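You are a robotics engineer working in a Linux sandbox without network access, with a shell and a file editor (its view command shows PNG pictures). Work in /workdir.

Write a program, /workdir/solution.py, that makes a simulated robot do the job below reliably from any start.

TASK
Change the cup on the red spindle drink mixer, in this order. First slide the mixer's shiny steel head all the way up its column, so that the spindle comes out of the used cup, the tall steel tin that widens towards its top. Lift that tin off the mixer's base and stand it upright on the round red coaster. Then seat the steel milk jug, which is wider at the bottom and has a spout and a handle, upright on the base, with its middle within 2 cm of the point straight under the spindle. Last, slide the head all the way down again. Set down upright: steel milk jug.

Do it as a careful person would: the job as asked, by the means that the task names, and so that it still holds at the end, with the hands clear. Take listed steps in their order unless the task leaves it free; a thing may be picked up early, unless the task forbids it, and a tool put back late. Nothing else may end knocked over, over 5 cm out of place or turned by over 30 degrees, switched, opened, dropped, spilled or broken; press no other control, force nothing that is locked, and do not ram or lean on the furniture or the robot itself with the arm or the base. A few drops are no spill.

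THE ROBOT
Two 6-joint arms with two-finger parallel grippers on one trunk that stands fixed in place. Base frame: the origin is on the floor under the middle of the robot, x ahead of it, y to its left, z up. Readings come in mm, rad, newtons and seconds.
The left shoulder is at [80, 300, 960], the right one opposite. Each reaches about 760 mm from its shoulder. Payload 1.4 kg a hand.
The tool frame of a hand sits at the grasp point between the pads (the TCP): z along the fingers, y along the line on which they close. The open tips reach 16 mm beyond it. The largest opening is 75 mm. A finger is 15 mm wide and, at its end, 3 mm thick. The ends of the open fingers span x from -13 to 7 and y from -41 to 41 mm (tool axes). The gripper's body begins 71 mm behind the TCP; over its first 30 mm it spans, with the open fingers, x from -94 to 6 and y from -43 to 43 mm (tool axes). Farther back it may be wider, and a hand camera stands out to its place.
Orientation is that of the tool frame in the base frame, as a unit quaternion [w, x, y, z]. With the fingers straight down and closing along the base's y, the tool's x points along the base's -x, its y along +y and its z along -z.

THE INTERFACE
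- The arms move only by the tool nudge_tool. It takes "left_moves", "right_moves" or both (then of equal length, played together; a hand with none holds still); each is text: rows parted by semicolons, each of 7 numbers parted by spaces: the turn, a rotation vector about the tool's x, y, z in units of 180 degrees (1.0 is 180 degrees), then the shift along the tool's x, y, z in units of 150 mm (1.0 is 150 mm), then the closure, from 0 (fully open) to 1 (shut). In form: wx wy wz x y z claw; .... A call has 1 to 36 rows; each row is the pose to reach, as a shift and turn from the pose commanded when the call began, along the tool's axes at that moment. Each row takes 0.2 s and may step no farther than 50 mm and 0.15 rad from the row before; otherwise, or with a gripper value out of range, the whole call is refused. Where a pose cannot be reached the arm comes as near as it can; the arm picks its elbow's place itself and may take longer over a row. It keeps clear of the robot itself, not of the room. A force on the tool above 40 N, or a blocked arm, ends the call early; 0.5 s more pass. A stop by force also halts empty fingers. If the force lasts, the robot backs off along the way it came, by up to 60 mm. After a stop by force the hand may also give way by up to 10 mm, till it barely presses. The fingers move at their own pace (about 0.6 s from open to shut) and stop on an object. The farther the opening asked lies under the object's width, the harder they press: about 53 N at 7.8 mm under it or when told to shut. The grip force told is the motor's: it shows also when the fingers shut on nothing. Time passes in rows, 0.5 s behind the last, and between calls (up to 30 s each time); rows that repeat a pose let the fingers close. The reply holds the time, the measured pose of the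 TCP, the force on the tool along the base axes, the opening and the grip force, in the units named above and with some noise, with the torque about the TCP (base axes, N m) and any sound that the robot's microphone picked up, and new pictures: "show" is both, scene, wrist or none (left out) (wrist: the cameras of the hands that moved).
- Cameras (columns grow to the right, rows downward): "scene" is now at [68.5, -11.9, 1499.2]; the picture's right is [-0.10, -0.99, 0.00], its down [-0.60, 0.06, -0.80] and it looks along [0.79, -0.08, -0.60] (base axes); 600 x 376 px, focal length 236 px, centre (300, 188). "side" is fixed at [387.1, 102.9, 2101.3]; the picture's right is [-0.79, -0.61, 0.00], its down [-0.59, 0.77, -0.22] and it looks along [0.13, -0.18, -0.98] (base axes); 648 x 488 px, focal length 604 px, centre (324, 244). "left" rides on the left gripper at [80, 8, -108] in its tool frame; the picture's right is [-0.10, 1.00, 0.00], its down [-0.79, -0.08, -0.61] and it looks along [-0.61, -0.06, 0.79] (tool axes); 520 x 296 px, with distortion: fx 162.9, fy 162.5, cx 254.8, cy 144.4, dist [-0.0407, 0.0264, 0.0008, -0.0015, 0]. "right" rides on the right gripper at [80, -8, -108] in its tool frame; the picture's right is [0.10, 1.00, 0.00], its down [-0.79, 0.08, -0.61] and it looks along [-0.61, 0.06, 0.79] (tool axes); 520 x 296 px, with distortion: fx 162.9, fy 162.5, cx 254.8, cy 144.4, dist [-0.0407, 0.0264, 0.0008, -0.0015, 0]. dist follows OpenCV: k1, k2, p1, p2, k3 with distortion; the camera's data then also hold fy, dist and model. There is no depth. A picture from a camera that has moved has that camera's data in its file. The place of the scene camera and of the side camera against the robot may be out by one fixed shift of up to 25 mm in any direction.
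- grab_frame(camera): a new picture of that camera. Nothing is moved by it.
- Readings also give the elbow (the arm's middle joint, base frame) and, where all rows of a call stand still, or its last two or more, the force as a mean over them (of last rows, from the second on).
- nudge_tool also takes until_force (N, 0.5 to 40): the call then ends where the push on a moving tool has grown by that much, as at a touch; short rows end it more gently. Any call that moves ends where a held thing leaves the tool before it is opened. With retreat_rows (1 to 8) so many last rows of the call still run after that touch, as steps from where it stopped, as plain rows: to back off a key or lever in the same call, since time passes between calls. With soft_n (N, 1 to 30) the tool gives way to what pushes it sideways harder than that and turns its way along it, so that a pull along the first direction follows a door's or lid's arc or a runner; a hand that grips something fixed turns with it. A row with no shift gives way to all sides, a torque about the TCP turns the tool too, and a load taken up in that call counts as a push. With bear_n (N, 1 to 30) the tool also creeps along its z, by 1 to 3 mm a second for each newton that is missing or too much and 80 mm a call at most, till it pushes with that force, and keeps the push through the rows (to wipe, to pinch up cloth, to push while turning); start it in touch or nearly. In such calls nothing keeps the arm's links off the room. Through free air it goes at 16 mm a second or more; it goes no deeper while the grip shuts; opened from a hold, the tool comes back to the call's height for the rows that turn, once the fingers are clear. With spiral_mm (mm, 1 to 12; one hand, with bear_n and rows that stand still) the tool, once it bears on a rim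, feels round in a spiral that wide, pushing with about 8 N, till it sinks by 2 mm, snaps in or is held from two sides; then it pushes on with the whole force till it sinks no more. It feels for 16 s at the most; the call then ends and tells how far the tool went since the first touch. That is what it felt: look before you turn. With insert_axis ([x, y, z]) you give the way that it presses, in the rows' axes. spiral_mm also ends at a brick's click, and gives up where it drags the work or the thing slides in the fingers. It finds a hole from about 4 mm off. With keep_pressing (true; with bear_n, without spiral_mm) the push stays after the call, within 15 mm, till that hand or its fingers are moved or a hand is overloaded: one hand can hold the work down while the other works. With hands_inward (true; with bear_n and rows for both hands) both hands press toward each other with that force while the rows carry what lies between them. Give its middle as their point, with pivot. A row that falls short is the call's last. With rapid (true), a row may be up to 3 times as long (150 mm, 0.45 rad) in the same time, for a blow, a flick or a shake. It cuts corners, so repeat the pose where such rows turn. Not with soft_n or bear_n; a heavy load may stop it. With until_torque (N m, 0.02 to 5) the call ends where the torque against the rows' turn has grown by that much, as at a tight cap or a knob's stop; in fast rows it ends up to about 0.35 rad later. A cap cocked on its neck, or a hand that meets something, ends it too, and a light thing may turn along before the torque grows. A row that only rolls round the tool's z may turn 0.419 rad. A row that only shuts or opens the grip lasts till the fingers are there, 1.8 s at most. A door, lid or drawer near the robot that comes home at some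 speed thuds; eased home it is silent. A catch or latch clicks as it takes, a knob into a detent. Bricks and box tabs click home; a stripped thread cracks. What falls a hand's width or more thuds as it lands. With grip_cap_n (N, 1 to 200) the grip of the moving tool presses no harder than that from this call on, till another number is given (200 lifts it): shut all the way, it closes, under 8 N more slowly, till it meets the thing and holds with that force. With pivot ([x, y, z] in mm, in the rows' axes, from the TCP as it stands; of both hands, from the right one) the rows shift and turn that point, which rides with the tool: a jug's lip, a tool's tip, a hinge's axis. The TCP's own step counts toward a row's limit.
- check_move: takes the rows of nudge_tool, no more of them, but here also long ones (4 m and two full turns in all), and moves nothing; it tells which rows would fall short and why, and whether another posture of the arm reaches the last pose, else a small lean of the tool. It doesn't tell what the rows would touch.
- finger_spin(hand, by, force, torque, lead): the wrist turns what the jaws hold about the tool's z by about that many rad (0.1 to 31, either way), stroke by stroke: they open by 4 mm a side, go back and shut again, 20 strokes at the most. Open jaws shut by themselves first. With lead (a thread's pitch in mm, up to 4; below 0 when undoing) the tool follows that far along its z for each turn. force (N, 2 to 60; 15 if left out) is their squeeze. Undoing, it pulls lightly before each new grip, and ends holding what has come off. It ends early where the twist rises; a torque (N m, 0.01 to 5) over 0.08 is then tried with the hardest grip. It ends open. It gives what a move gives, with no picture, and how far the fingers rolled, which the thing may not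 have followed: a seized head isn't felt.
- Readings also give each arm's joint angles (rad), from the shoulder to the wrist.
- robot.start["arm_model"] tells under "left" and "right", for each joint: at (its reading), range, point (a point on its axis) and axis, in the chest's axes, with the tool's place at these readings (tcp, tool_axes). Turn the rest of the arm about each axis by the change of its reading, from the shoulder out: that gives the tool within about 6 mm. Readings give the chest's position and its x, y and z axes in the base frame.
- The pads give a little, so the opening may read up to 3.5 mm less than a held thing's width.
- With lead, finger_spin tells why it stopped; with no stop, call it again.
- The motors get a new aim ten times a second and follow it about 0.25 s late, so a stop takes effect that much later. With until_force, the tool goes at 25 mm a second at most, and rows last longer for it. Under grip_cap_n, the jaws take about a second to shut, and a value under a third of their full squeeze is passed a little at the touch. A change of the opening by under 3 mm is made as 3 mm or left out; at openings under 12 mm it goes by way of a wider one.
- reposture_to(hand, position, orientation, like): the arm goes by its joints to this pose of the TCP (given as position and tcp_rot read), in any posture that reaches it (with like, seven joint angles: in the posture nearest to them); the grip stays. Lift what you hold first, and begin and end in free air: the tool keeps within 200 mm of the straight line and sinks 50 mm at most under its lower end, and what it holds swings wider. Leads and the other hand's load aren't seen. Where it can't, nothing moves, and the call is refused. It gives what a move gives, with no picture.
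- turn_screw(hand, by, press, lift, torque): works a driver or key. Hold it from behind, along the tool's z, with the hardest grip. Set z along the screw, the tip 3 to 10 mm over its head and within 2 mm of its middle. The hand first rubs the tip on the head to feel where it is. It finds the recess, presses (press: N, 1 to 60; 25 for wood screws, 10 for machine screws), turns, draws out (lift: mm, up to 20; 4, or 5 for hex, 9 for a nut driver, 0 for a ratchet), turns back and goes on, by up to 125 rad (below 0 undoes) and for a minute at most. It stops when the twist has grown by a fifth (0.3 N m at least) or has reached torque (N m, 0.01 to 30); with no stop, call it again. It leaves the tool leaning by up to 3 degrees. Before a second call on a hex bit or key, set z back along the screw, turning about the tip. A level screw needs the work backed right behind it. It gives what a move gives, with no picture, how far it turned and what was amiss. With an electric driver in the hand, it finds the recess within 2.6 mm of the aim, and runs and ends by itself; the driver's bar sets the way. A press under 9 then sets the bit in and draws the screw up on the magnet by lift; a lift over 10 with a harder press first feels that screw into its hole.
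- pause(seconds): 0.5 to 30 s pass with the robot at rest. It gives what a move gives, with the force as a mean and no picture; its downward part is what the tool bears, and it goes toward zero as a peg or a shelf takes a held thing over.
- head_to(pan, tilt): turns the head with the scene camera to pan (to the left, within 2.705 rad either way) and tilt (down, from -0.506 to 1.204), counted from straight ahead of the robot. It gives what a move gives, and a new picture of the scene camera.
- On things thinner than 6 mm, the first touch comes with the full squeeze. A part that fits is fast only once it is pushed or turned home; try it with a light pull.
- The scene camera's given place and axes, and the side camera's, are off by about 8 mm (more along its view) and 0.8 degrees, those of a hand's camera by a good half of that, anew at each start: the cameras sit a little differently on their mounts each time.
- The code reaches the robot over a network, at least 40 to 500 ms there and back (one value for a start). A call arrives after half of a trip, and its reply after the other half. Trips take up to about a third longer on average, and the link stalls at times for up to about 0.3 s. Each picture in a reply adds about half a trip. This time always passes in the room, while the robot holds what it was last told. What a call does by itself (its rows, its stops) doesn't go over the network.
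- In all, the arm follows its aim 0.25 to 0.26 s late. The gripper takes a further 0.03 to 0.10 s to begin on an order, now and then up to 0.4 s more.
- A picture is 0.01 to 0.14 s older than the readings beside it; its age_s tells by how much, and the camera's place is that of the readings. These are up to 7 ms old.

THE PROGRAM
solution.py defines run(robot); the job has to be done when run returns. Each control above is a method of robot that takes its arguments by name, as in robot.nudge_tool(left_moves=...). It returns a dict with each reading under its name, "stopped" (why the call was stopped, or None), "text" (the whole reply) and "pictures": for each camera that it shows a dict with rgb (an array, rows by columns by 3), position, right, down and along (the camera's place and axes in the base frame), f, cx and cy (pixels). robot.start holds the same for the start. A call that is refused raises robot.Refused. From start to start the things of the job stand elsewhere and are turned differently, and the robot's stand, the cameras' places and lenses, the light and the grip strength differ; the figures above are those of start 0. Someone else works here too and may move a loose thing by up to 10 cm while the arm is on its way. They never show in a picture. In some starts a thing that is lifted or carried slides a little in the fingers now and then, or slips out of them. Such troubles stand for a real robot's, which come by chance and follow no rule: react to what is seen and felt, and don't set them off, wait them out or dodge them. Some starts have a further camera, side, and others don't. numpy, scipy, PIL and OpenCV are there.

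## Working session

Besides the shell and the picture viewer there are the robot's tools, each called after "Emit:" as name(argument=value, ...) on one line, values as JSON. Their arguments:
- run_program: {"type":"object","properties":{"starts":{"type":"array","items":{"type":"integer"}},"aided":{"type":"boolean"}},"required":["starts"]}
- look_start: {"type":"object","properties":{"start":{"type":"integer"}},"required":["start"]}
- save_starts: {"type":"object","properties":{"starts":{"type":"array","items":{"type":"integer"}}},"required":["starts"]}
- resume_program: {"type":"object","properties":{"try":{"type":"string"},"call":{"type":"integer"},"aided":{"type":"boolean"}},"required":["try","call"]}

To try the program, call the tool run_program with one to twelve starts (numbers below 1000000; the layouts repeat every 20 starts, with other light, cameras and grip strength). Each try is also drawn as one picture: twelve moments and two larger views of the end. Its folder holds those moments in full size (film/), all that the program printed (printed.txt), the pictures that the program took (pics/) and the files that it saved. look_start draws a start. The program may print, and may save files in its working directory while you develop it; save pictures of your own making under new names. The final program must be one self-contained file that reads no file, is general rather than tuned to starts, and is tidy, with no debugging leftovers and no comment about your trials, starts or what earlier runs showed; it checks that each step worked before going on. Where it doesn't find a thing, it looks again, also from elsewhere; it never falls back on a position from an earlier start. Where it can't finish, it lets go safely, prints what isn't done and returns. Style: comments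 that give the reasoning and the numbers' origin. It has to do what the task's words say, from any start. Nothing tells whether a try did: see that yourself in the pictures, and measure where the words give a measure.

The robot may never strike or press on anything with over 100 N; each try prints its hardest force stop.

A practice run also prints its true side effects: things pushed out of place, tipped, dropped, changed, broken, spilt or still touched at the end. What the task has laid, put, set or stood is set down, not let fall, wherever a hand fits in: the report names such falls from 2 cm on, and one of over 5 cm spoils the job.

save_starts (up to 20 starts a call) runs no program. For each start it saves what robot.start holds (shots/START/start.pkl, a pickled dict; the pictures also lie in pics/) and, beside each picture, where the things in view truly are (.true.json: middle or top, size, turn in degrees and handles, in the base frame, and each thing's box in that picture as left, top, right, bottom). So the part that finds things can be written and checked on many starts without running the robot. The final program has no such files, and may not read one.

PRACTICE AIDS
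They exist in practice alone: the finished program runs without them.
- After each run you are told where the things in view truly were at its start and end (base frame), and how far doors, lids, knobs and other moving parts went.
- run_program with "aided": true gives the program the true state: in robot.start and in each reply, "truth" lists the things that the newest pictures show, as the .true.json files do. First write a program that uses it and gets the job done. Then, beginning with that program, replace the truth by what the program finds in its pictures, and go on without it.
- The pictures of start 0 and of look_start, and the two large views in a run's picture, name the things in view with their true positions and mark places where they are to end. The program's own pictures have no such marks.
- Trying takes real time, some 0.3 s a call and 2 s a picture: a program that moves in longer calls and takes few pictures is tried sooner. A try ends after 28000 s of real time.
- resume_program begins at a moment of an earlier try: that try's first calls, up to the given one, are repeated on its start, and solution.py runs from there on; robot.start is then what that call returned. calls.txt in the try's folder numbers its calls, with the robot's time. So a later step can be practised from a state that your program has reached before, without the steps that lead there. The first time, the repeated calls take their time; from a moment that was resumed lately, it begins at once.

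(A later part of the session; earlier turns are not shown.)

```bash
cd /workdir; f(){ sed -E 's/^[0-9]+[:-]//; s/ +/ /g; s/\[ /[/g; s/\. /  /g; s/ +/ /g; s/\.\]/]/g; s/mount.*//' | cut -c1-150; }; for s in 215 233; do echo == $s; grep -v "find\|YAW" runs/031_start$s/dbg.txt | grep -B5 -A2 -m1 "mm from its aim" | f; done; for s in 230 232 233; do echo == $s; sed -n '/TEST DROP jug/,$p' runs/031_start$s/dbg.txt | grep -E "PLAN|find jug|disp \['jug|grip 0|TROUBLE|MOVED|HANG|step" | head -13 | f; done
```

```text
== 215
438.3 187 align right shift [-10 -24.5 1.6] bend [-2.9 3.9 0.7] true shift [-4.5 -9.6 1.6] 
443.1 190 disp ['jug'] [-4.9 0.8 0.3] 0.19
443.1 190 align right shift [-14.8 -23.7 1.9] bend [-2.2 4.3 0.1] true shift [-9.4 -8.8 1.9] 
443.1 190 hover foot [601.7 -6.5 963 ] op 74.9 trim [1.9 -1.5 -6.5] T[644.1 7.1 900 ] tilt 0 yaw 7.0
449.1 194 disp ['jug'] [-0.6 3.5 1.9] 0.37
457.9 199 !! TROUBLE in take the right hand is held up 15 mm from its aim
461.2 201 grip 75.0 74.9 0.0 T[555 237 905] tilt 0 yaw 23.0 T[644.1 6.3 900 ] tilt 0 yaw 6.0
464.1 202 let_go foot [585.4 -12.9 951.2] op 74.9 trim [0 0 0] T[644.1 5.3 900 ] tilt 0 yaw 6.0
== 233
446.8 198 align right shift [17.6 -10.9 -3 ] bend [-0.1 -5.3 -2.6] true shift [25.6 -3.4 -3 ] 
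449.6 200 disp ['jug'] [-2.4 -1.5 2.5] 0.25
449.6 200 align right shift [15.2 -12.4 -0.6] bend [1 -5.2 -1.7] true shift [23.2 -4.9 -0.6] 
449.6 200 hover foot [575.5 -43.2 966.2] op 75.1 trim [0 0 0] T[625 -43 900] tilt 0 yaw 0.0
452.8 203 disp ['jug'] [0.5 1.1 -0.1] 0.37
462.3 210 !! TROUBLE in take the right hand is held up 13 mm from its aim
465.1 212 grip 75.0 75.1 0.0 T[543 199 905] tilt 0 yaw -8.0 T[629 -47.6 897 ] tilt 4 yaw 2.0
467.8 213 let_go foot [566.5 -54.1 950.1] op 75.1 trim [0 0 0] T[627 -44.3 900 ] tilt 0 yaw 1.0
== 230
561.9 240 !! TROUBLE in bring test drop
574.6 246 PLAN jug right 0 20 10.0 None 0.0 spare 6 cost 474/474
584.2 248 find jug 45 [639.3 -179.9 912.3] 0.36 err [0.3 -15.9 19.3] T[637.7 -164.7 893 ] tilt 17 yaw 17.0
584.2 248 PLAN jug right 0 20 10.0 None 0.0 spare 6 cost 474/474
595.2 252 find jug 45 [637.3 -179.9 912.4] 0.29 err [-1.7 -15.9 19.4] T[637.7 -164.7 893 ] tilt 17 yaw 17.0
598.8 254 disp ['jug'] [-1.6 -2.4 0.9] 0.28
604.7 257 disp ['jug'] [-1.5 0.4 0.2] 0.43
615.9 263 grip 0 70.9 57.3 T[579 238 905] tilt 0 yaw 26.0 T[638.9 -164.2 892 ] tilt 17 yaw 19.0
619.5 264 step foot [636.8 -179.1 923.3] op 70.9 miss [0.2 -1.4 6.7] trim [-0.7 -0.5 9.8] go ---+-+ T[638.1 -176.7 915 ] tilt 5 yaw 21.0
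621.0 265 step foot [636.2 -181.3 929.3] op 70.9 miss [0.8 0.7 0.7] trim [-0.5 -1.4 10.3] go ---+++ T[638 -179.5 923 ] tilt 5 yaw 20.0
621.0 266 HANG [3.5 0.7 0 0.5 2.3 12.8] bend [1.6 1.8 -0.6] handle 23 T[638 -179.5 923 ] tilt 5 yaw 20.0
626.6 267 step foot [637.4 -197.9 927.1] op 70.9 miss [1.8 -0.4 2.9] trim [-1.2 -1.2 7.6] go --+--- T[637 -198.5 922 ] tilt 4 yaw 20.0
630.7 269 step foot [640.4 -215.2 930.5] op 70.9 miss [-0.4 0.2 -0.5] trim [-1.6 -0.8 7.3] go --+--- T[638.9 -216.2 926 ] tilt 3 yaw 19.0
== 232
365.1 177 !! TROUBLE in bring test drop
376.1 183 PLAN jug right 0 20 0.0 None 10.0 spare 6 cost 430/430
384.9 185 find jug 45 [593.6 -96.3 914.2] 0.22 err [-3.3 -15.7 18.2] T[585.3 -77.9 896 ] tilt 23 yaw -11.0
384.9 185 PLAN jug right 0 20 0.0 None 10.0 spare 6 cost 463/463
393.6 189 find jug 45 [592.6 -98.3 915.1] 0.23 err [-4.3 -17.7 19.1] T[585.3 -77.9 896 ] tilt 23 yaw -11.0
396.3 191 disp ['jug'] [0.7 -3.8 4.9] 0.25
396.3 191 find jug 110 [600.6 -111.3 918.4] 0.21 err [3.7 -30.7 22.4] T[585.3 -77.9 896 ] tilt 23 yaw -11.0
401.5 194 disp ['jug'] [-0.8 2.6 0.1] 0.25
408.8 199 grip 0 70.7 59.7 T[474 220 905] tilt 0 yaw 2.0 T[586.3 -77.7 896 ] tilt 22 yaw -12.0
412.6 200 step foot [580.8 -97.9 927.3] op 70.8 miss [0.6 3.3 2.7] trim [-1.6 -2.9 3 ] go --++-+ T[586.4 -98.4 927 ] tilt 4 yaw -13.0
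412.6 201 HANG [4 0.8 -4.2 -0.8 -0.6 -8.5] bend [-3.1 7.3 -0.5] handle -8 T[586.4 -98.4 927 ] tilt 4 yaw -13.0
417.5 202 step foot [590.7 -114.8 929.7] op 70.8 miss [-0.5 0.1 0.3] trim [-1.5 -2.4 4.9] go --+--+ T[588.4 -115.4 923 ] tilt 2 yaw -13.0
418.9 203 step foot [589.4 -130.8 929.3] op 70.8 miss [0.6 0.8 0.7] trim [-1.6 -2.2 5.3] go --+--- T[587.4 -130.4 922 ] tilt 2 yaw -13.0
== 233
596.5 284 !! TROUBLE in bring test drop
607.1 290 PLAN jug right 0 20 0.0 None 0.0 spare 6 cost 392/392
616.2 292 find jug 45 [652.9 -185.1 915.5] 0.29 err [-1.3 -16.1 19.5] T[644.1 -178.4 896 ] tilt 23 yaw 5.0
616.2 292 PLAN jug right 0 20 0.0 None 0.0 spare 6 cost 392/392
625.9 296 find jug 45 [656.9 -183.1 915.2] 0.27 err [2.7 -14.1 19.2] T[644.1 -178.4 896 ] tilt 23 yaw 5.0
629.2 298 disp ['jug'] [-3.9 -1.9 4.6] 0.25
635.7 302 disp ['jug'] [0.5 3 0.5] 0.28
644.8 308 grip 0 71.4 57.8 T[543 199 905] tilt 0 yaw -8.0 T[644.1 -178.4 896 ] tilt 24 yaw 5.0
648.8 309 step foot [644.6 -194.1 925.3] op 71.4 miss [0.1 0.6 4.7] trim [-1 -2.3 5.2] go --++-+ T[642.1 -194.4 918 ] tilt 3 yaw 5.0
650.0 310 step foot [643.9 -194 924.4] op 71.4 miss [0.8 0.5 5.6] trim [-1.1 -2.2 9.2] go --++-- T[641.1 -194.4 921 ] tilt 3 yaw 5.0
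651.2 311 step foot [643.4 -194.4 928.9] op 71.4 miss [1.4 0.8 1.1] trim [-0.8 -1.6 9.9] go --++-- T[640.1 -194.4 925 ] tilt 3 yaw 5.0
651.2 312 HANG [-0 -0.8 0.3 -0.8 0.4 0.9] bend [1.1 -5.2 -1.5] handle 1 T[640.1 -194.4 925 ] tilt 3 yaw 5.0
657.5 313 step foot [641.3 -213.5 932.3] op 71.4 miss [-1.7 -0.1 -2.3] trim [-0.5 -1.5 9.9] go --+--- T[641.1 -212.4 931 ] tilt 3 yaw 5.0
```

```bash
cd /workdir; ls; ls src dev; wc -l src/*; cat dev/build.sh; diff -r src dev/src_run029 | head -200
```

```text
__pycache__
dbg.txt
dev
pics
runs
shots
solution.py
src
start0
dev:
a.png
a1.py
a2.py
a3.py
a4.py
a5.py
a6.py
a7.py
b.png
b1.py
b2.py
b3.py
b4.py
build.sh
c.png
cache.pkl
cache.py
calib.py
calib2.py
cam.py
data.py
draw.py
e1.py
e2.py
e3.py
e4.py
e5.py
e6.py
e7.py
e7a.py
e8.py
e9.py
e_drop.py
e_res.py
f1.py
f2.py
f3.py
f4.py
f5.py
fr.pkl
fr1.py
fr2.py
fr3.py
g.py
g1.py
g2.py
g3.py
g4.py
g5.py
g6.py
g7.py
g8.py
h1.py
h2.py
h3.py
h4.py
k1.py
k2.py
k3.py
kin.py
lay.py
lib0.py
log.py
m0.png
m1.png
m2.png
m3.png
mont.py
p1.py
p2.py
p3.py
p4.py
p5.py
p6.py
p7.py
q1.py
q2.py
q3.py
q4.py
r.py
r1.py
s.sh
shifts.pkl
sl.py
sl2.py
solution_run025.py
solution_run029.py
src_ctx2
src_ctx5
src_ctx6
src_ctx7
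src_ctx8
src_run025
src_run026
src_run028
src_run029
st.py
t1.py
t10.py
t2.py
t3.py
t4.py
t5.py
t6.py
t7.py
t8.py
t9.py
tab.py
view.py
vp.py
y1.py
y2.py
y3.py
z.py

src:
10_base.py
20_view.py
30_shapes.py
40_arm.py
50_bench.py
60_plan.py
70_lookout.py
75_steps.py
79_job.py
   83 src/10_base.py
  131 src/20_view.py
  226 src/30_shapes.py
  306 src/40_arm.py
  271 src/50_bench.py
  347 src/60_plan.py
  158 src/70_lookout.py
  282 src/75_steps.py
   87 src/79_job.py
 1891 total
#!/bin/bash
# build.sh [extra files]
cd /workdir; cat src/*.py "$@" > solution.py; python3 -m py_compile solution.py
diff -r src/50_bench.py dev/src_run029/50_bench.py
87,91d86
<     def off_base(self, places):
<         """The level way to each place from the nearest point of the mixer's base."""
<         local = self.from_seat(places)
<         return (local - np.clip(local, *np.transpose(Mixer.BASE))) * (1, 1, 0) @ spin(-self.yaw[MIXER])
< 
93,97c88,89
<         return flat(self.off_base(places)) == 0
< 
<     def by_base(self, thing):
<         """On the base, or so near it that a vessel which seems upright may be leaning on its edge."""
<         return flat(self.off_base(self.place[thing])) < JUG.foot + 20
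---
>         x, y, _ = np.moveaxis(self.from_seat(places), -1, 0)
>         return (x > Mixer.BASE[0][0]) & (x < Mixer.BASE[0][1]) & (np.abs(y) < Mixer.BASE[1][1])
108,127d99
<     def propped(self, vessel, places):
<         """Those of the places where a vessel that has slipped can lean, at the height of its foot's middle then.
< 
<         Its underside lies on the base's edge. Its rounded side touches the counter 0.85 radii from its middle.
<         """
<         gap = flat(self.off_base(places))
<         rise = vessel.foot * BASE_HEIGHT / np.hypot(gap + 0.85 * vessel.foot, BASE_HEIGHT)
<         return (places * (1, 1, 0) + (COUNTER + rise[:, None]) * UP)[(gap > 0) & (gap < vessel.foot + 3)]
< 
<     def lean(self, thing, places):
<         """Rotation vectors: a vessel whose foot is raised beside the base leans away from it."""
<         if thing not in (TIN, JUG):
<             return 0 * places
<         out, rise = self.off_base(places), places[..., 2] - COUNTER
<         angle = (rise > Coaster.THICK) * np.arcsin(np.clip(rise, 0, BASE_HEIGHT) / thing.foot)
<         return np.cross(UP, out) * (angle / (flat(out) + 1e-9))[..., None]
< 
<     def axes(self, thing, places, yaws):
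<         return turn(self.lean(thing, places)) @ spin(yaws)
< 
187d158
<             places = np.vstack([places, self.propped(thing, places)])
190,195c161,162
< 
<         def fit(shape, places, yaws, blur):  # a lean is rare, so it has to fit clearly better
<             leans = self.lean(thing, places).any(1)
<             return shape.fit(view, places, self.axes(thing, places, yaws), blur) - 0.03 * leans
< 
<         place, score = search(lambda x, blur: fit(JUG.body if thing is JUG else thing, x, 0, blur), places, (2, 2, 0))
---
>         shape = JUG.body if thing is JUG else thing
>         place, score = search(lambda x, blur: shape.fit(view, x, np.eye(3), blur), places, (2, 2, 0))
198c165
<         x, score = search(lambda x, blur: fit(JUG, x[:, :3], x[:, 3], blur),
---
>         x, score = search(lambda x, blur: JUG.fit(view, x[:, :3], spin(x[:, 3]), blur),
208d174
<         The outline of a leaning jug fits too loosely to tell.
210,211d175
<         if self.lean(JUG, place).any():
<             return
236,237c200
<             return sum(t.fit(view, self.place[t] + x @ axes, self.axes(t, self.place[t], self.yaw[t]), blur)
<                        for t in things)
---
>             return sum(t.fit(view, self.place[t] + x @ axes, spin(self.yaw[t]), blur) for t in things)
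diff -r src/60_plan.py dev/src_run029/60_plan.py
23c23
<     def pose(self, foot, yaw):
---
>     def pose(self, foot, yaw, back=0.0, up=0.0):
25c25
<         return foot + turned @ self.offset, turned @ self.axes
---
>         return foot + turned @ (self.offset + np.array([-back, 0, up])), turned @ self.axes
diff -r src/70_lookout.py dev/src_run029/70_lookout.py
129c129
<         """Face a thing and set the arm right by it; for one on the mixer's base or close to it, by the mixer."""
---
>         """Face a thing and set the arm right by it; for one on the mixer's base, by the mixer."""
134c134
<         if bench.by_base(thing):
---
>         if bench.over_base(bench.place[thing]):
138c138
<                 if vessel is thing or bench.over_base(before):
---
>                 if bench.over_base(before):
141,143c141,142
<                     off = bench.place[vessel] - before
<                     if flat(off) < 25 and abs(off[2]) < 3:
<                         bench.place[vessel] = before + off / 2
---
>                     if flat(bench.place[vessel] - before) < 25:
>                         bench.place[vessel] = (bench.place[vessel] + before) / 2
diff -r src/75_steps.py dev/src_run029/75_steps.py
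131c131
<         if bench.by_base(vessel):
---
>         if bench.over_base(bench.place[vessel]):
138,147d137
<     def lean(self):
<         """That of the standing vessel, in the hand's level axes: about the way ahead, and about that aside."""
<         return self.bench.lean(self.vessel, self.bench.place[self.vessel]) @ spin(self.yaw)
< 
<     def pose(self, back=0.0, up=0.0):
<         """At the standing vessel. The hand rolls with a lean, but keeps its pitch for the sake of its low camera."""
<         turned, roll = spin(self.yaw), turn(self.lean() * (1, 0, 0))
<         way = turn(self.lean()) @ self.grasp.offset + roll @ (-back, 0, up)
<         return self.bench.place[self.vessel] + turned @ way, turned @ roll @ self.grasp.axes
< 
150,152c140,142
<         arm = self.arm
<         if self.bench.over_base(self.bench.place[self.vessel]):
<             pose = self.pose(back=50, up=35)
---
>         arm, foot = self.arm, self.bench.place[self.vessel]
>         if self.bench.over_base(foot):
>             pose = self.grasp.pose(foot, self.yaw, back=50, up=35)
154c144
<             place = self.pose(back=35, up=65)[0]
---
>             place = self.grasp.pose(foot, self.yaw, back=35, up=65)[0]
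167c157
<         arm.move(self.pose(*grasp.entry), within=2.5, speed=60)
---
>         arm.move(grasp.pose(foot, self.yaw, *grasp.entry), within=2.5, speed=60)
174,175c164,165
<             arm.move(self.pose(*grasp.entry), within=2, speed=60)
<         arm.move(self.pose(), within=2.5, speed=40)
---
>             arm.move(grasp.pose(foot, self.yaw, *grasp.entry), within=2, speed=60)
>         arm.move(grasp.pose(foot, self.yaw), within=2.5, speed=40)
179,180c169,170
<         self.hang = np.r_[np.zeros(4), np.degrees(self.lean()[1]), wrap(self.bench.yaw[self.vessel] - self.yaw)]
<         self.datum = self.pose()[0][2] - arm.read()[0][2] - 1  # the arm flexes by 1 mm under the load
---
>         self.hang = np.r_[np.zeros(5), wrap(self.bench.yaw[self.vessel] - self.yaw)]
>         self.datum = foot[2] + grasp.offset[2] - arm.read()[0][2] - 1  # the arm flexes by 1 mm under the load
182,183d171
<         if self.lean().any():
<             foot = foot * (1, 1, 0) + (COUNTER + BASE_HEIGHT) * UP  # it is stood upright over the edge
```

```bash
cd /workdir; cat src/75_steps.py src/79_job.py
```

```text
class Slide:
    """Slides the mixer's head to an end of its column, by the bar of its handle."""

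    NEAR = 8  # the arm's readings tell the way along the column to within that

    def __init__(self, lookout, up):
        self.lookout, self.bench, self.up = lookout, lookout.bench, up
        self.arm = min(lookout.arms, key=lambda arm: flat(self.bench.place[MIXER] - arm.shoulder))
        self.ahead = heading(self.bench.yaw[MIXER])

    def bar(self):
        return self.bench.place[HEAD] + spin(self.bench.yaw[HEAD]) @ Head.BAR

    def run(self):
        arm, bench = self.arm, self.bench
        self.lookout.sight(arm, MIXER, bench.yaw[MIXER])
        if not self.up and not bench.at_goal(JUG):
            raise Trouble("from close by, the jug isn't under the spindle")
        # The fingers close above and below the bar. Pointing them up a little lengthens the reach,
        # of which some is needed for the command: it leads by 80 mm while the head is pushed up.
        top = self.bar() + (Head.TRAVEL - bench.head_lift() + 80) * UP
        for pitch in (-5, -15):
            axes = attitude(bench.yaw[MIXER], pitch, -90 * arm.side)
            if arm.reaches(top, axes):
                break
        arm.spread(45)
        try:
            arm.travel((self.bar() - 110 * self.ahead, axes), within=6)
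            view = arm.look()
            self.lookout.align(arm, view, [HEAD, MIXER], (7, 7, 7))
            arm.move((self.bar() - 45 * self.ahead, axes), within=4)
            arm.move((self.bar() - 4 * self.ahead, axes), within=3, speed=50)
            if not 6 < arm.grip(0) < 15:  # the bar is 12 mm thick
                raise Trouble("the fingers didn't shut on the bar of the mixer's head")
            arm.relax()
            self.push()
        finally:
            arm.relax()
            arm.grip(45)
            place, axes = arm.pose()
            arm.move((place - np.clip(110 + (place - self.bar()) @ self.ahead, 0, 130) * self.ahead, axes), speed=80)

    def left(self):
        lift = self.bench.head_lift()
        return Head.TRAVEL - lift if self.up else lift

    def push(self):
        """Strokes along the column, until the head is felt at the end of its travel."""
        arm, bench = self.arm, self.bench
        way, stops = 1 if self.up else -1, 0
        # The head moves at about 17 N upwards and 4 N downwards: friction, and its own weight.
        force = 18 if self.up else -6
        (origin, axes), joints, lift = arm.read(), arm.joints(), bench.head_lift()

        def pushing(z, share):
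            return arm.chain.leading(origin * (1, 1, 0) + z * UP, axes, share * force * UP, joints)

        for _ in range(14):
            z, left = arm.read()[0][2], self.left()
            # It jumps ahead by 10 to 17 mm as it breaks free, so the strokes are that much short of the end.
            stroke = way * np.clip(left - 12, np.clip(left + 6, 6, 12), 50)
            # A lead that bent the soft wrist would tip the mixer, so each command is that for a plain force.
            rows = [pushing(z, share) for share in np.sin(np.linspace(0, np.pi / 2, 15)[1:])]
            rows += [pushing(z + part * stroke, 1) for part in np.minimum(np.arange(1, 16) / 14, 1)]
            rows += [pushing(z + stroke, share) for share in np.linspace(1, 0, 8)[1:]]
            stopped = False
            try:
                arm.play(rows)
            except Trouble:
                # Against the end stop, push and friction together can pass the arm's force limit.
                # The arm then backs off and takes the head along, so another stroke has to follow.
                stopped, stops = True, stops + 1
                if left > 25 or stops > 2:
                    raise
            now = arm.read()[0][2]
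            bench.place[HEAD] = bench.place[MIXER] + (lift + now - origin[2]) * UP
            if self.left() <= (2 if stops else -2):
                return
            if way * (now - z) < 1.5 and not stopped:
                if left <= self.NEAR:
                    return
                force += 2 * way
                if abs(force) > (26 if self.up else 14):
                    break
        raise Trouble(f"the mixer's head stopped {bench.head_lift():.0f} mm up its column")


class Carry:
    """Takes a vessel and stands it at its goal, or at a stop on the way."""

    def __init__(self, lookout, plan):
        self.lookout, self.bench, self.vessel, self.goal = lookout, lookout.bench, plan.vessel, GOALS[plan.vessel]
        self.hang = self.datum = self.opening = None
        self.follow(plan)

    def follow(self, plan):
        if plan.grasp is None:
            raise Trouble(f"no arm has a clear way for the {self.vessel.name}")
        self.plan, self.arm, self.grasp, self.held = plan, plan.grasp.arm, plan.grasp, plan.grasp
        self.yaw, self.stop, self.end_yaw = plan.yaw, plan.stop, plan.end_yaw

    def run(self):
        arm, bench, lookout, vessel = self.arm, self.bench, self.lookout, self.vessel
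        lookout.sight(arm, vessel, self.yaw)
        if bench.at_goal(vessel):
            return
        self.follow(Plan(lookout.arms, bench, vessel, self.plan.aside, arm))  # anew, after the closer look
        if self.arm is not arm:
            return
        end_shift = None
        if self.stop is None and flat(bench.place[self.goal] - bench.place[vessel]) > 80:
            # The vessel will block the hand's view, so the goal is sighted beforehand.
            shift = arm.shift
            lookout.sight(arm, self.goal, self.end_yaw)
            end_shift, arm.shift = arm.shift, shift
        lookout.sight(arm, vessel, self.yaw)
        self.hover()
        try:
            self.take()
            try:
                self.bring(arm.shift if end_shift is None else end_shift)
            except Trouble:
                if self.holds():
                    self.retreat()
                raise
        finally:
            self.let_go()
        view = arm.face(bench.place[vessel if self.stop is not None else self.goal], self.end_yaw)
        if bench.by_base(vessel):
            lookout.align(arm, view, [MIXER], (3, 3, 3))
        lookout.refine(view, vessel)

    def target(self, yaw):
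        return self.held.aim(self.bench.place[self.goal], yaw) if self.stop is None else self.stop

    def lean(self):
        """That of the standing vessel, in the hand's level axes: about the way ahead, and about that aside."""
        return self.bench.lean(self.vessel, self.bench.place[self.vessel]) @ spin(self.yaw)

    def pose(self, back=0.0, up=0.0):
        """At the standing vessel. The hand rolls with a lean, but keeps its pitch for the sake of its low camera."""
        turned, roll = spin(self.yaw), turn(self.lean() * (1, 0, 0))
        way = turn(self.lean()) @ self.grasp.offset + roll @ (-back, 0, up)
        return self.bench.place[self.vessel] + turned @ way, turned @ roll @ self.grasp.axes

    def hover(self):
        """A last look, from just before and above the rim: the steeper, the surer its range."""
        arm = self.arm
        if self.bench.over_base(self.bench.place[self.vessel]):
            pose = self.pose(back=50, up=35)
        else:
            place = self.pose(back=35, up=65)[0]
            poses = [(place, attitude(self.yaw, pitch)) for pitch in (45, 35, 25, self.grasp.pitch)]
            pose = next((pose for pose in poses if arm.reaches(*pose)), poses[-1])
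        arm.move(pose, within=6)
        self.lookout.align(arm, arm.look(), [self.vessel], (4, 5, 4))

    def holds(self):
        least, most = self.grasp.HOLDS
        return self.arm.claw == 1 and least < self.arm.reading("opening") < most

    def take(self):
        arm, grasp, foot = self.arm, self.grasp, self.bench.place[self.vessel]
        arm.spread(grasp.OPENING)
        arm.move(self.pose(*grasp.entry), within=2.5, speed=60)
        if self.vessel is JUG:
            # There are just 2 mm to spare on each side. From here the picture is sure across, not in range.
            view = arm.look()
            shift, score = self.bench.displacement(view, [JUG], (2, 4, 3))
            if score > Bench.FAINT:
                arm.correct(view, shift)
            arm.move(self.pose(*grasp.entry), within=2, speed=60)
        arm.move(self.pose(), within=2.5, speed=40)
        self.opening = arm.grip(0)
        if not self.holds():
            raise Trouble(f"the fingers didn't shut on the {self.vessel.name}")
        self.hang = np.r_[np.zeros(4), np.degrees(self.lean()[1]), wrap(self.bench.yaw[self.vessel] - self.yaw)]
        self.datum = self.pose()[0][2] - arm.read()[0][2] - 1  # the arm flexes by 1 mm under the load
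        self.held, arm.load = grasp.holding(self.hang), self.vessel.weight
        if self.lean().any():
            foot = foot * (1, 1, 0) + (COUNTER + BASE_HEIGHT) * UP  # it is stood upright over the edge
        for _ in range(4):
            self.step(foot + Ways.HOVER * UP, self.yaw, grasp.settling(self.opening))
            if abs(self.bench.place[self.vessel][2] - foot[2] - Ways.HOVER) < 4:
                break
        self.opening = arm.reading("opening")
        self.measure()

    def level(self):
        """The readings tell the rise since the grasp within 2 mm, better than any picture."""
        arm = self.arm
        arm.shift = arm.shift + (arm.pose()[0][2] + self.hang[2] - arm.read()[0][2] - self.datum) * UP

    def step(self, foot, yaw, give=1.0):
        """A short step with the vessel, too short to drag it over should it slip; then the hold is checked.

        A slide shows in the opening: 6 mm along the jug's cone, or of wall out of a pinch, take 1 mm off it.
        """
        arm = self.arm
        self.level()
        try:
            arm.inch(*self.held.pose(foot, yaw))
        finally:
            foot, yaw = self.held.foot()
            self.bench.place[self.vessel], self.bench.yaw[self.vessel] = foot, yaw + self.hang[5]
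        if not self.holds():
            raise Trouble(f"the {self.vessel.name} has slipped out of the fingers")
        if abs(arm.reading("opening") - self.opening) > give:
            raise Trouble(f"the {self.vessel.name} has slid in the fingers")

    def measure(self):
        """How the vessel hangs in the grasp, from the hand's picture."""
        arm, grasp, vessel = self.arm, self.grasp, self.vessel
        view = arm.look(holding=(vessel.hull() - self.held.offset) @ grasp.axes)
        doubt = np.array(grasp.SETTLES)

        def score(x, blur):  # x counts in spreads
            return vessel.fit(view, *grasp.placed(self.hang + x * doubt), blur) - 0.01 * (x ** 2).sum(1)

        guesses = grid(*[span(reach * bool(d), step) for d, reach, step in
                         zip(doubt, (3, 1.6, 2.2, 1, 1.8, 2), (1, 0.8, 0.75, 1, 0.6, 1))])
        self.hang = self.hang + doubt * search(score, guesses, 0.45 * (doubt > 0), starts=4)[0]
        self.held = grasp.holding(self.hang)
        self.level()
        if self.hang[2] < -8:
            raise Trouble(f"the {vessel.name} hangs too low in the fingers")

    def bring(self, end_shift):
        """Carry the vessel to just over its target, looking about after every six steps."""
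        arm, ways = self.arm, Ways(self.held, self.bench, self.plan.spare - 12)
        yaws = ways.yaws[ways.ends(self.target(self.end_yaw))[0]]
        yaw = min(yaws, key=lambda other: abs(other - self.end_yaw), default=self.end_yaw)
        way = ways.path(self.held.foot(), (self.target(yaw), yaw))[1:]
        for left, state in zip(range(len(way), 0, -1), way):
            # The arm's error goes over from that seen at the start to that seen at the end.
            arm.shift = arm.shift + (end_shift - arm.shift) / left
            self.step(*state)
            if left % 6 == 1 and self.lookout.watch(arm, self.vessel):
                raise Trouble("something has been moved meanwhile")
        self.measure()
        self.lookout.align_held(arm, self.vessel, *self.grasp.placed(self.hang[None]))
        for _ in range(5):
            self.step(self.target(yaw) + Ways.HOVER * UP, yaw)
            if flat(self.bench.place[self.vessel] - self.target(yaw)) < 2.5:
                break

    def retreat(self):
        """Off any edge, to the nearest place where the vessel can stand."""
        start, ways = self.held.foot(), Ways(self.held, self.bench, self.plan.spare - 12)
        end = ways.nearest(*start, among=ways.firm, within=np.inf)
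        for state in ways.path(start, (ways.feet[end], ways.yaws[end]))[1:]:
            self.step(*state, give=np.inf)

    def lower(self):
        """Down in short steps until the hand sinks no more. Friction also holds it at times, so
        above where the foot should touch, three steps have to gain nothing."""
        (foot, yaw), still = self.held.foot(), 0
        ground = self.bench.grounded(self.vessel, foot)
        for _ in range(20):
            height = self.held.foot()[0][2] - ground[2]
            self.step(ground + (height - 5) * UP, yaw, give=np.inf)
            now = self.held.foot()[0][2] - ground[2]
            still = still + 1 if height - now < 1.5 else 0
            if still >= (1 if now < 2.5 else 3) or now < -5:
                return

    def let_go(self):
        """Set down what is held, open, and draw the fingers out up and back."""
        arm, bench, grasp, vessel = self.arm, self.bench, self.grasp, self.vessel
        try:
            if self.holds() and self.hang is not None:
                self.lower()
        finally:
            if self.hang is not None:
                bench.place[vessel] = bench.grounded(vessel, bench.place[vessel])
            arm.relax()
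            arm.grip(grasp.OPENING)
            (place, axes), back = arm.pose(), -heading(grasp.foot()[1])
            clear = place + grasp.exit[0] * back + grasp.exit[1] * UP
            arm.move((clear, axes), (clear + (62 - grasp.exit[0]) * back + 15 * UP, axes), speed=50)


class Job:
    """Looks, does the first thing that is still to be done, and looks again."""

    ROUNDS = 30  # a job with no trouble takes up to seven
    REPEATS = 4  # so often the same trouble with nothing moved, and another try won't mend it

    def __init__(self, robot):
        link = Link(robot)
        self.arms, self.bench = (Arm(link, "left"), Arm(link, "right")), Bench()
        self.lookout = Lookout(link, self.arms, self.bench)
        self.pushed = None  # the end to which the head was last felt to go: True for the top

    def undone(self):
        """What is left to do, in order, each with its step."""
        bench, steps = self.bench, []
        jug_done = bench.at_goal(JUG)
        if not jug_done and not (self.pushed is True and bench.head_lift() == Head.TRAVEL):
            steps.append(("slide the head up", lambda: self.slide(True)))
        if not bench.at_goal(TIN):
            steps.append(("stand the tin on the coaster", lambda: self.carry(TIN)))
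        if not jug_done:
            steps.append(("seat the jug under the spindle", lambda: self.carry(JUG)))
        if not (jug_done and self.pushed is False and bench.head_lift() == 0):
            steps.append(("slide the head down", lambda: self.slide(False)))
        return steps

    def slide(self, up):
        Slide(self.lookout, up).run()
        self.pushed = up

    def carry(self, vessel):
        for arm in self.arms:
            if not arm.sighted:
                # How far an arm truly reaches decides where the other has to leave the vessel.
                near = min((MIXER, COASTER), key=lambda thing: flat(self.bench.place[thing] - arm.shoulder))
                self.lookout.sight(arm, near, 0)
                self.clear()
        if vessel is JUG and self.bench.over_base(self.bench.place[JUG]):
            # A further grasp has its own risk, so each try at a better seat asks for less margin.
            self.bench.doubt = max(self.bench.doubt - 0.75, 0)
        Carry(self.lookout, plan_carry(self.arms, self.bench, vessel)).run()

    def clear(self):
        """Park the arms: first straight back till the hand is before the mixer, then aside."""
        for arm in self.arms:
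            place, axes = arm.pose()
            if place[2] < COUNTER + 30:
                # The hands start low before the counter's edge.
                arm.travel((place + (-40, 0, 150), attitude(0, 75)))
                arm.park()
            elif flat(place - arm.parking) > 50:
                front = self.bench.place[MIXER][0] - 170 if MIXER in self.bench.place else place[0]
                arm.travel((np.array([min(place[0], front), place[1], max(place[2], Arm.CRUISE)]), axes))
                arm.park()

    def run(self):
        """Gives what is left undone. A step that fails is tried anew from a fresh look."""
        left, troubles, stood = ["all of it"], [], np.inf
        for _ in range(self.ROUNDS):
            try:
                self.clear()
                self.lookout.survey()
                places = np.array([self.bench.place[thing] for thing in (HEAD, TIN, JUG)])
                if np.abs(places - stood).max() > Lookout.MOVED:
                    troubles, stood = [], places
                steps = self.undone()
                left = [name for name, _ in steps]
                if not steps:
                    break
                steps[0][1]()
            except Trouble as trouble:
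                print(f"Trouble: {trouble}.")
                troubles.append(str(trouble))
                if troubles.count(str(trouble)) == self.REPEATS:
                    break
        try:
            self.clear()
        except Trouble as trouble:
            print(f"Trouble: {trouble}.")
        return left


def run(robot):
    left = Job(robot).run()
    print("Not done: " + "; ".join(left) + "." if left else "Done.")
```

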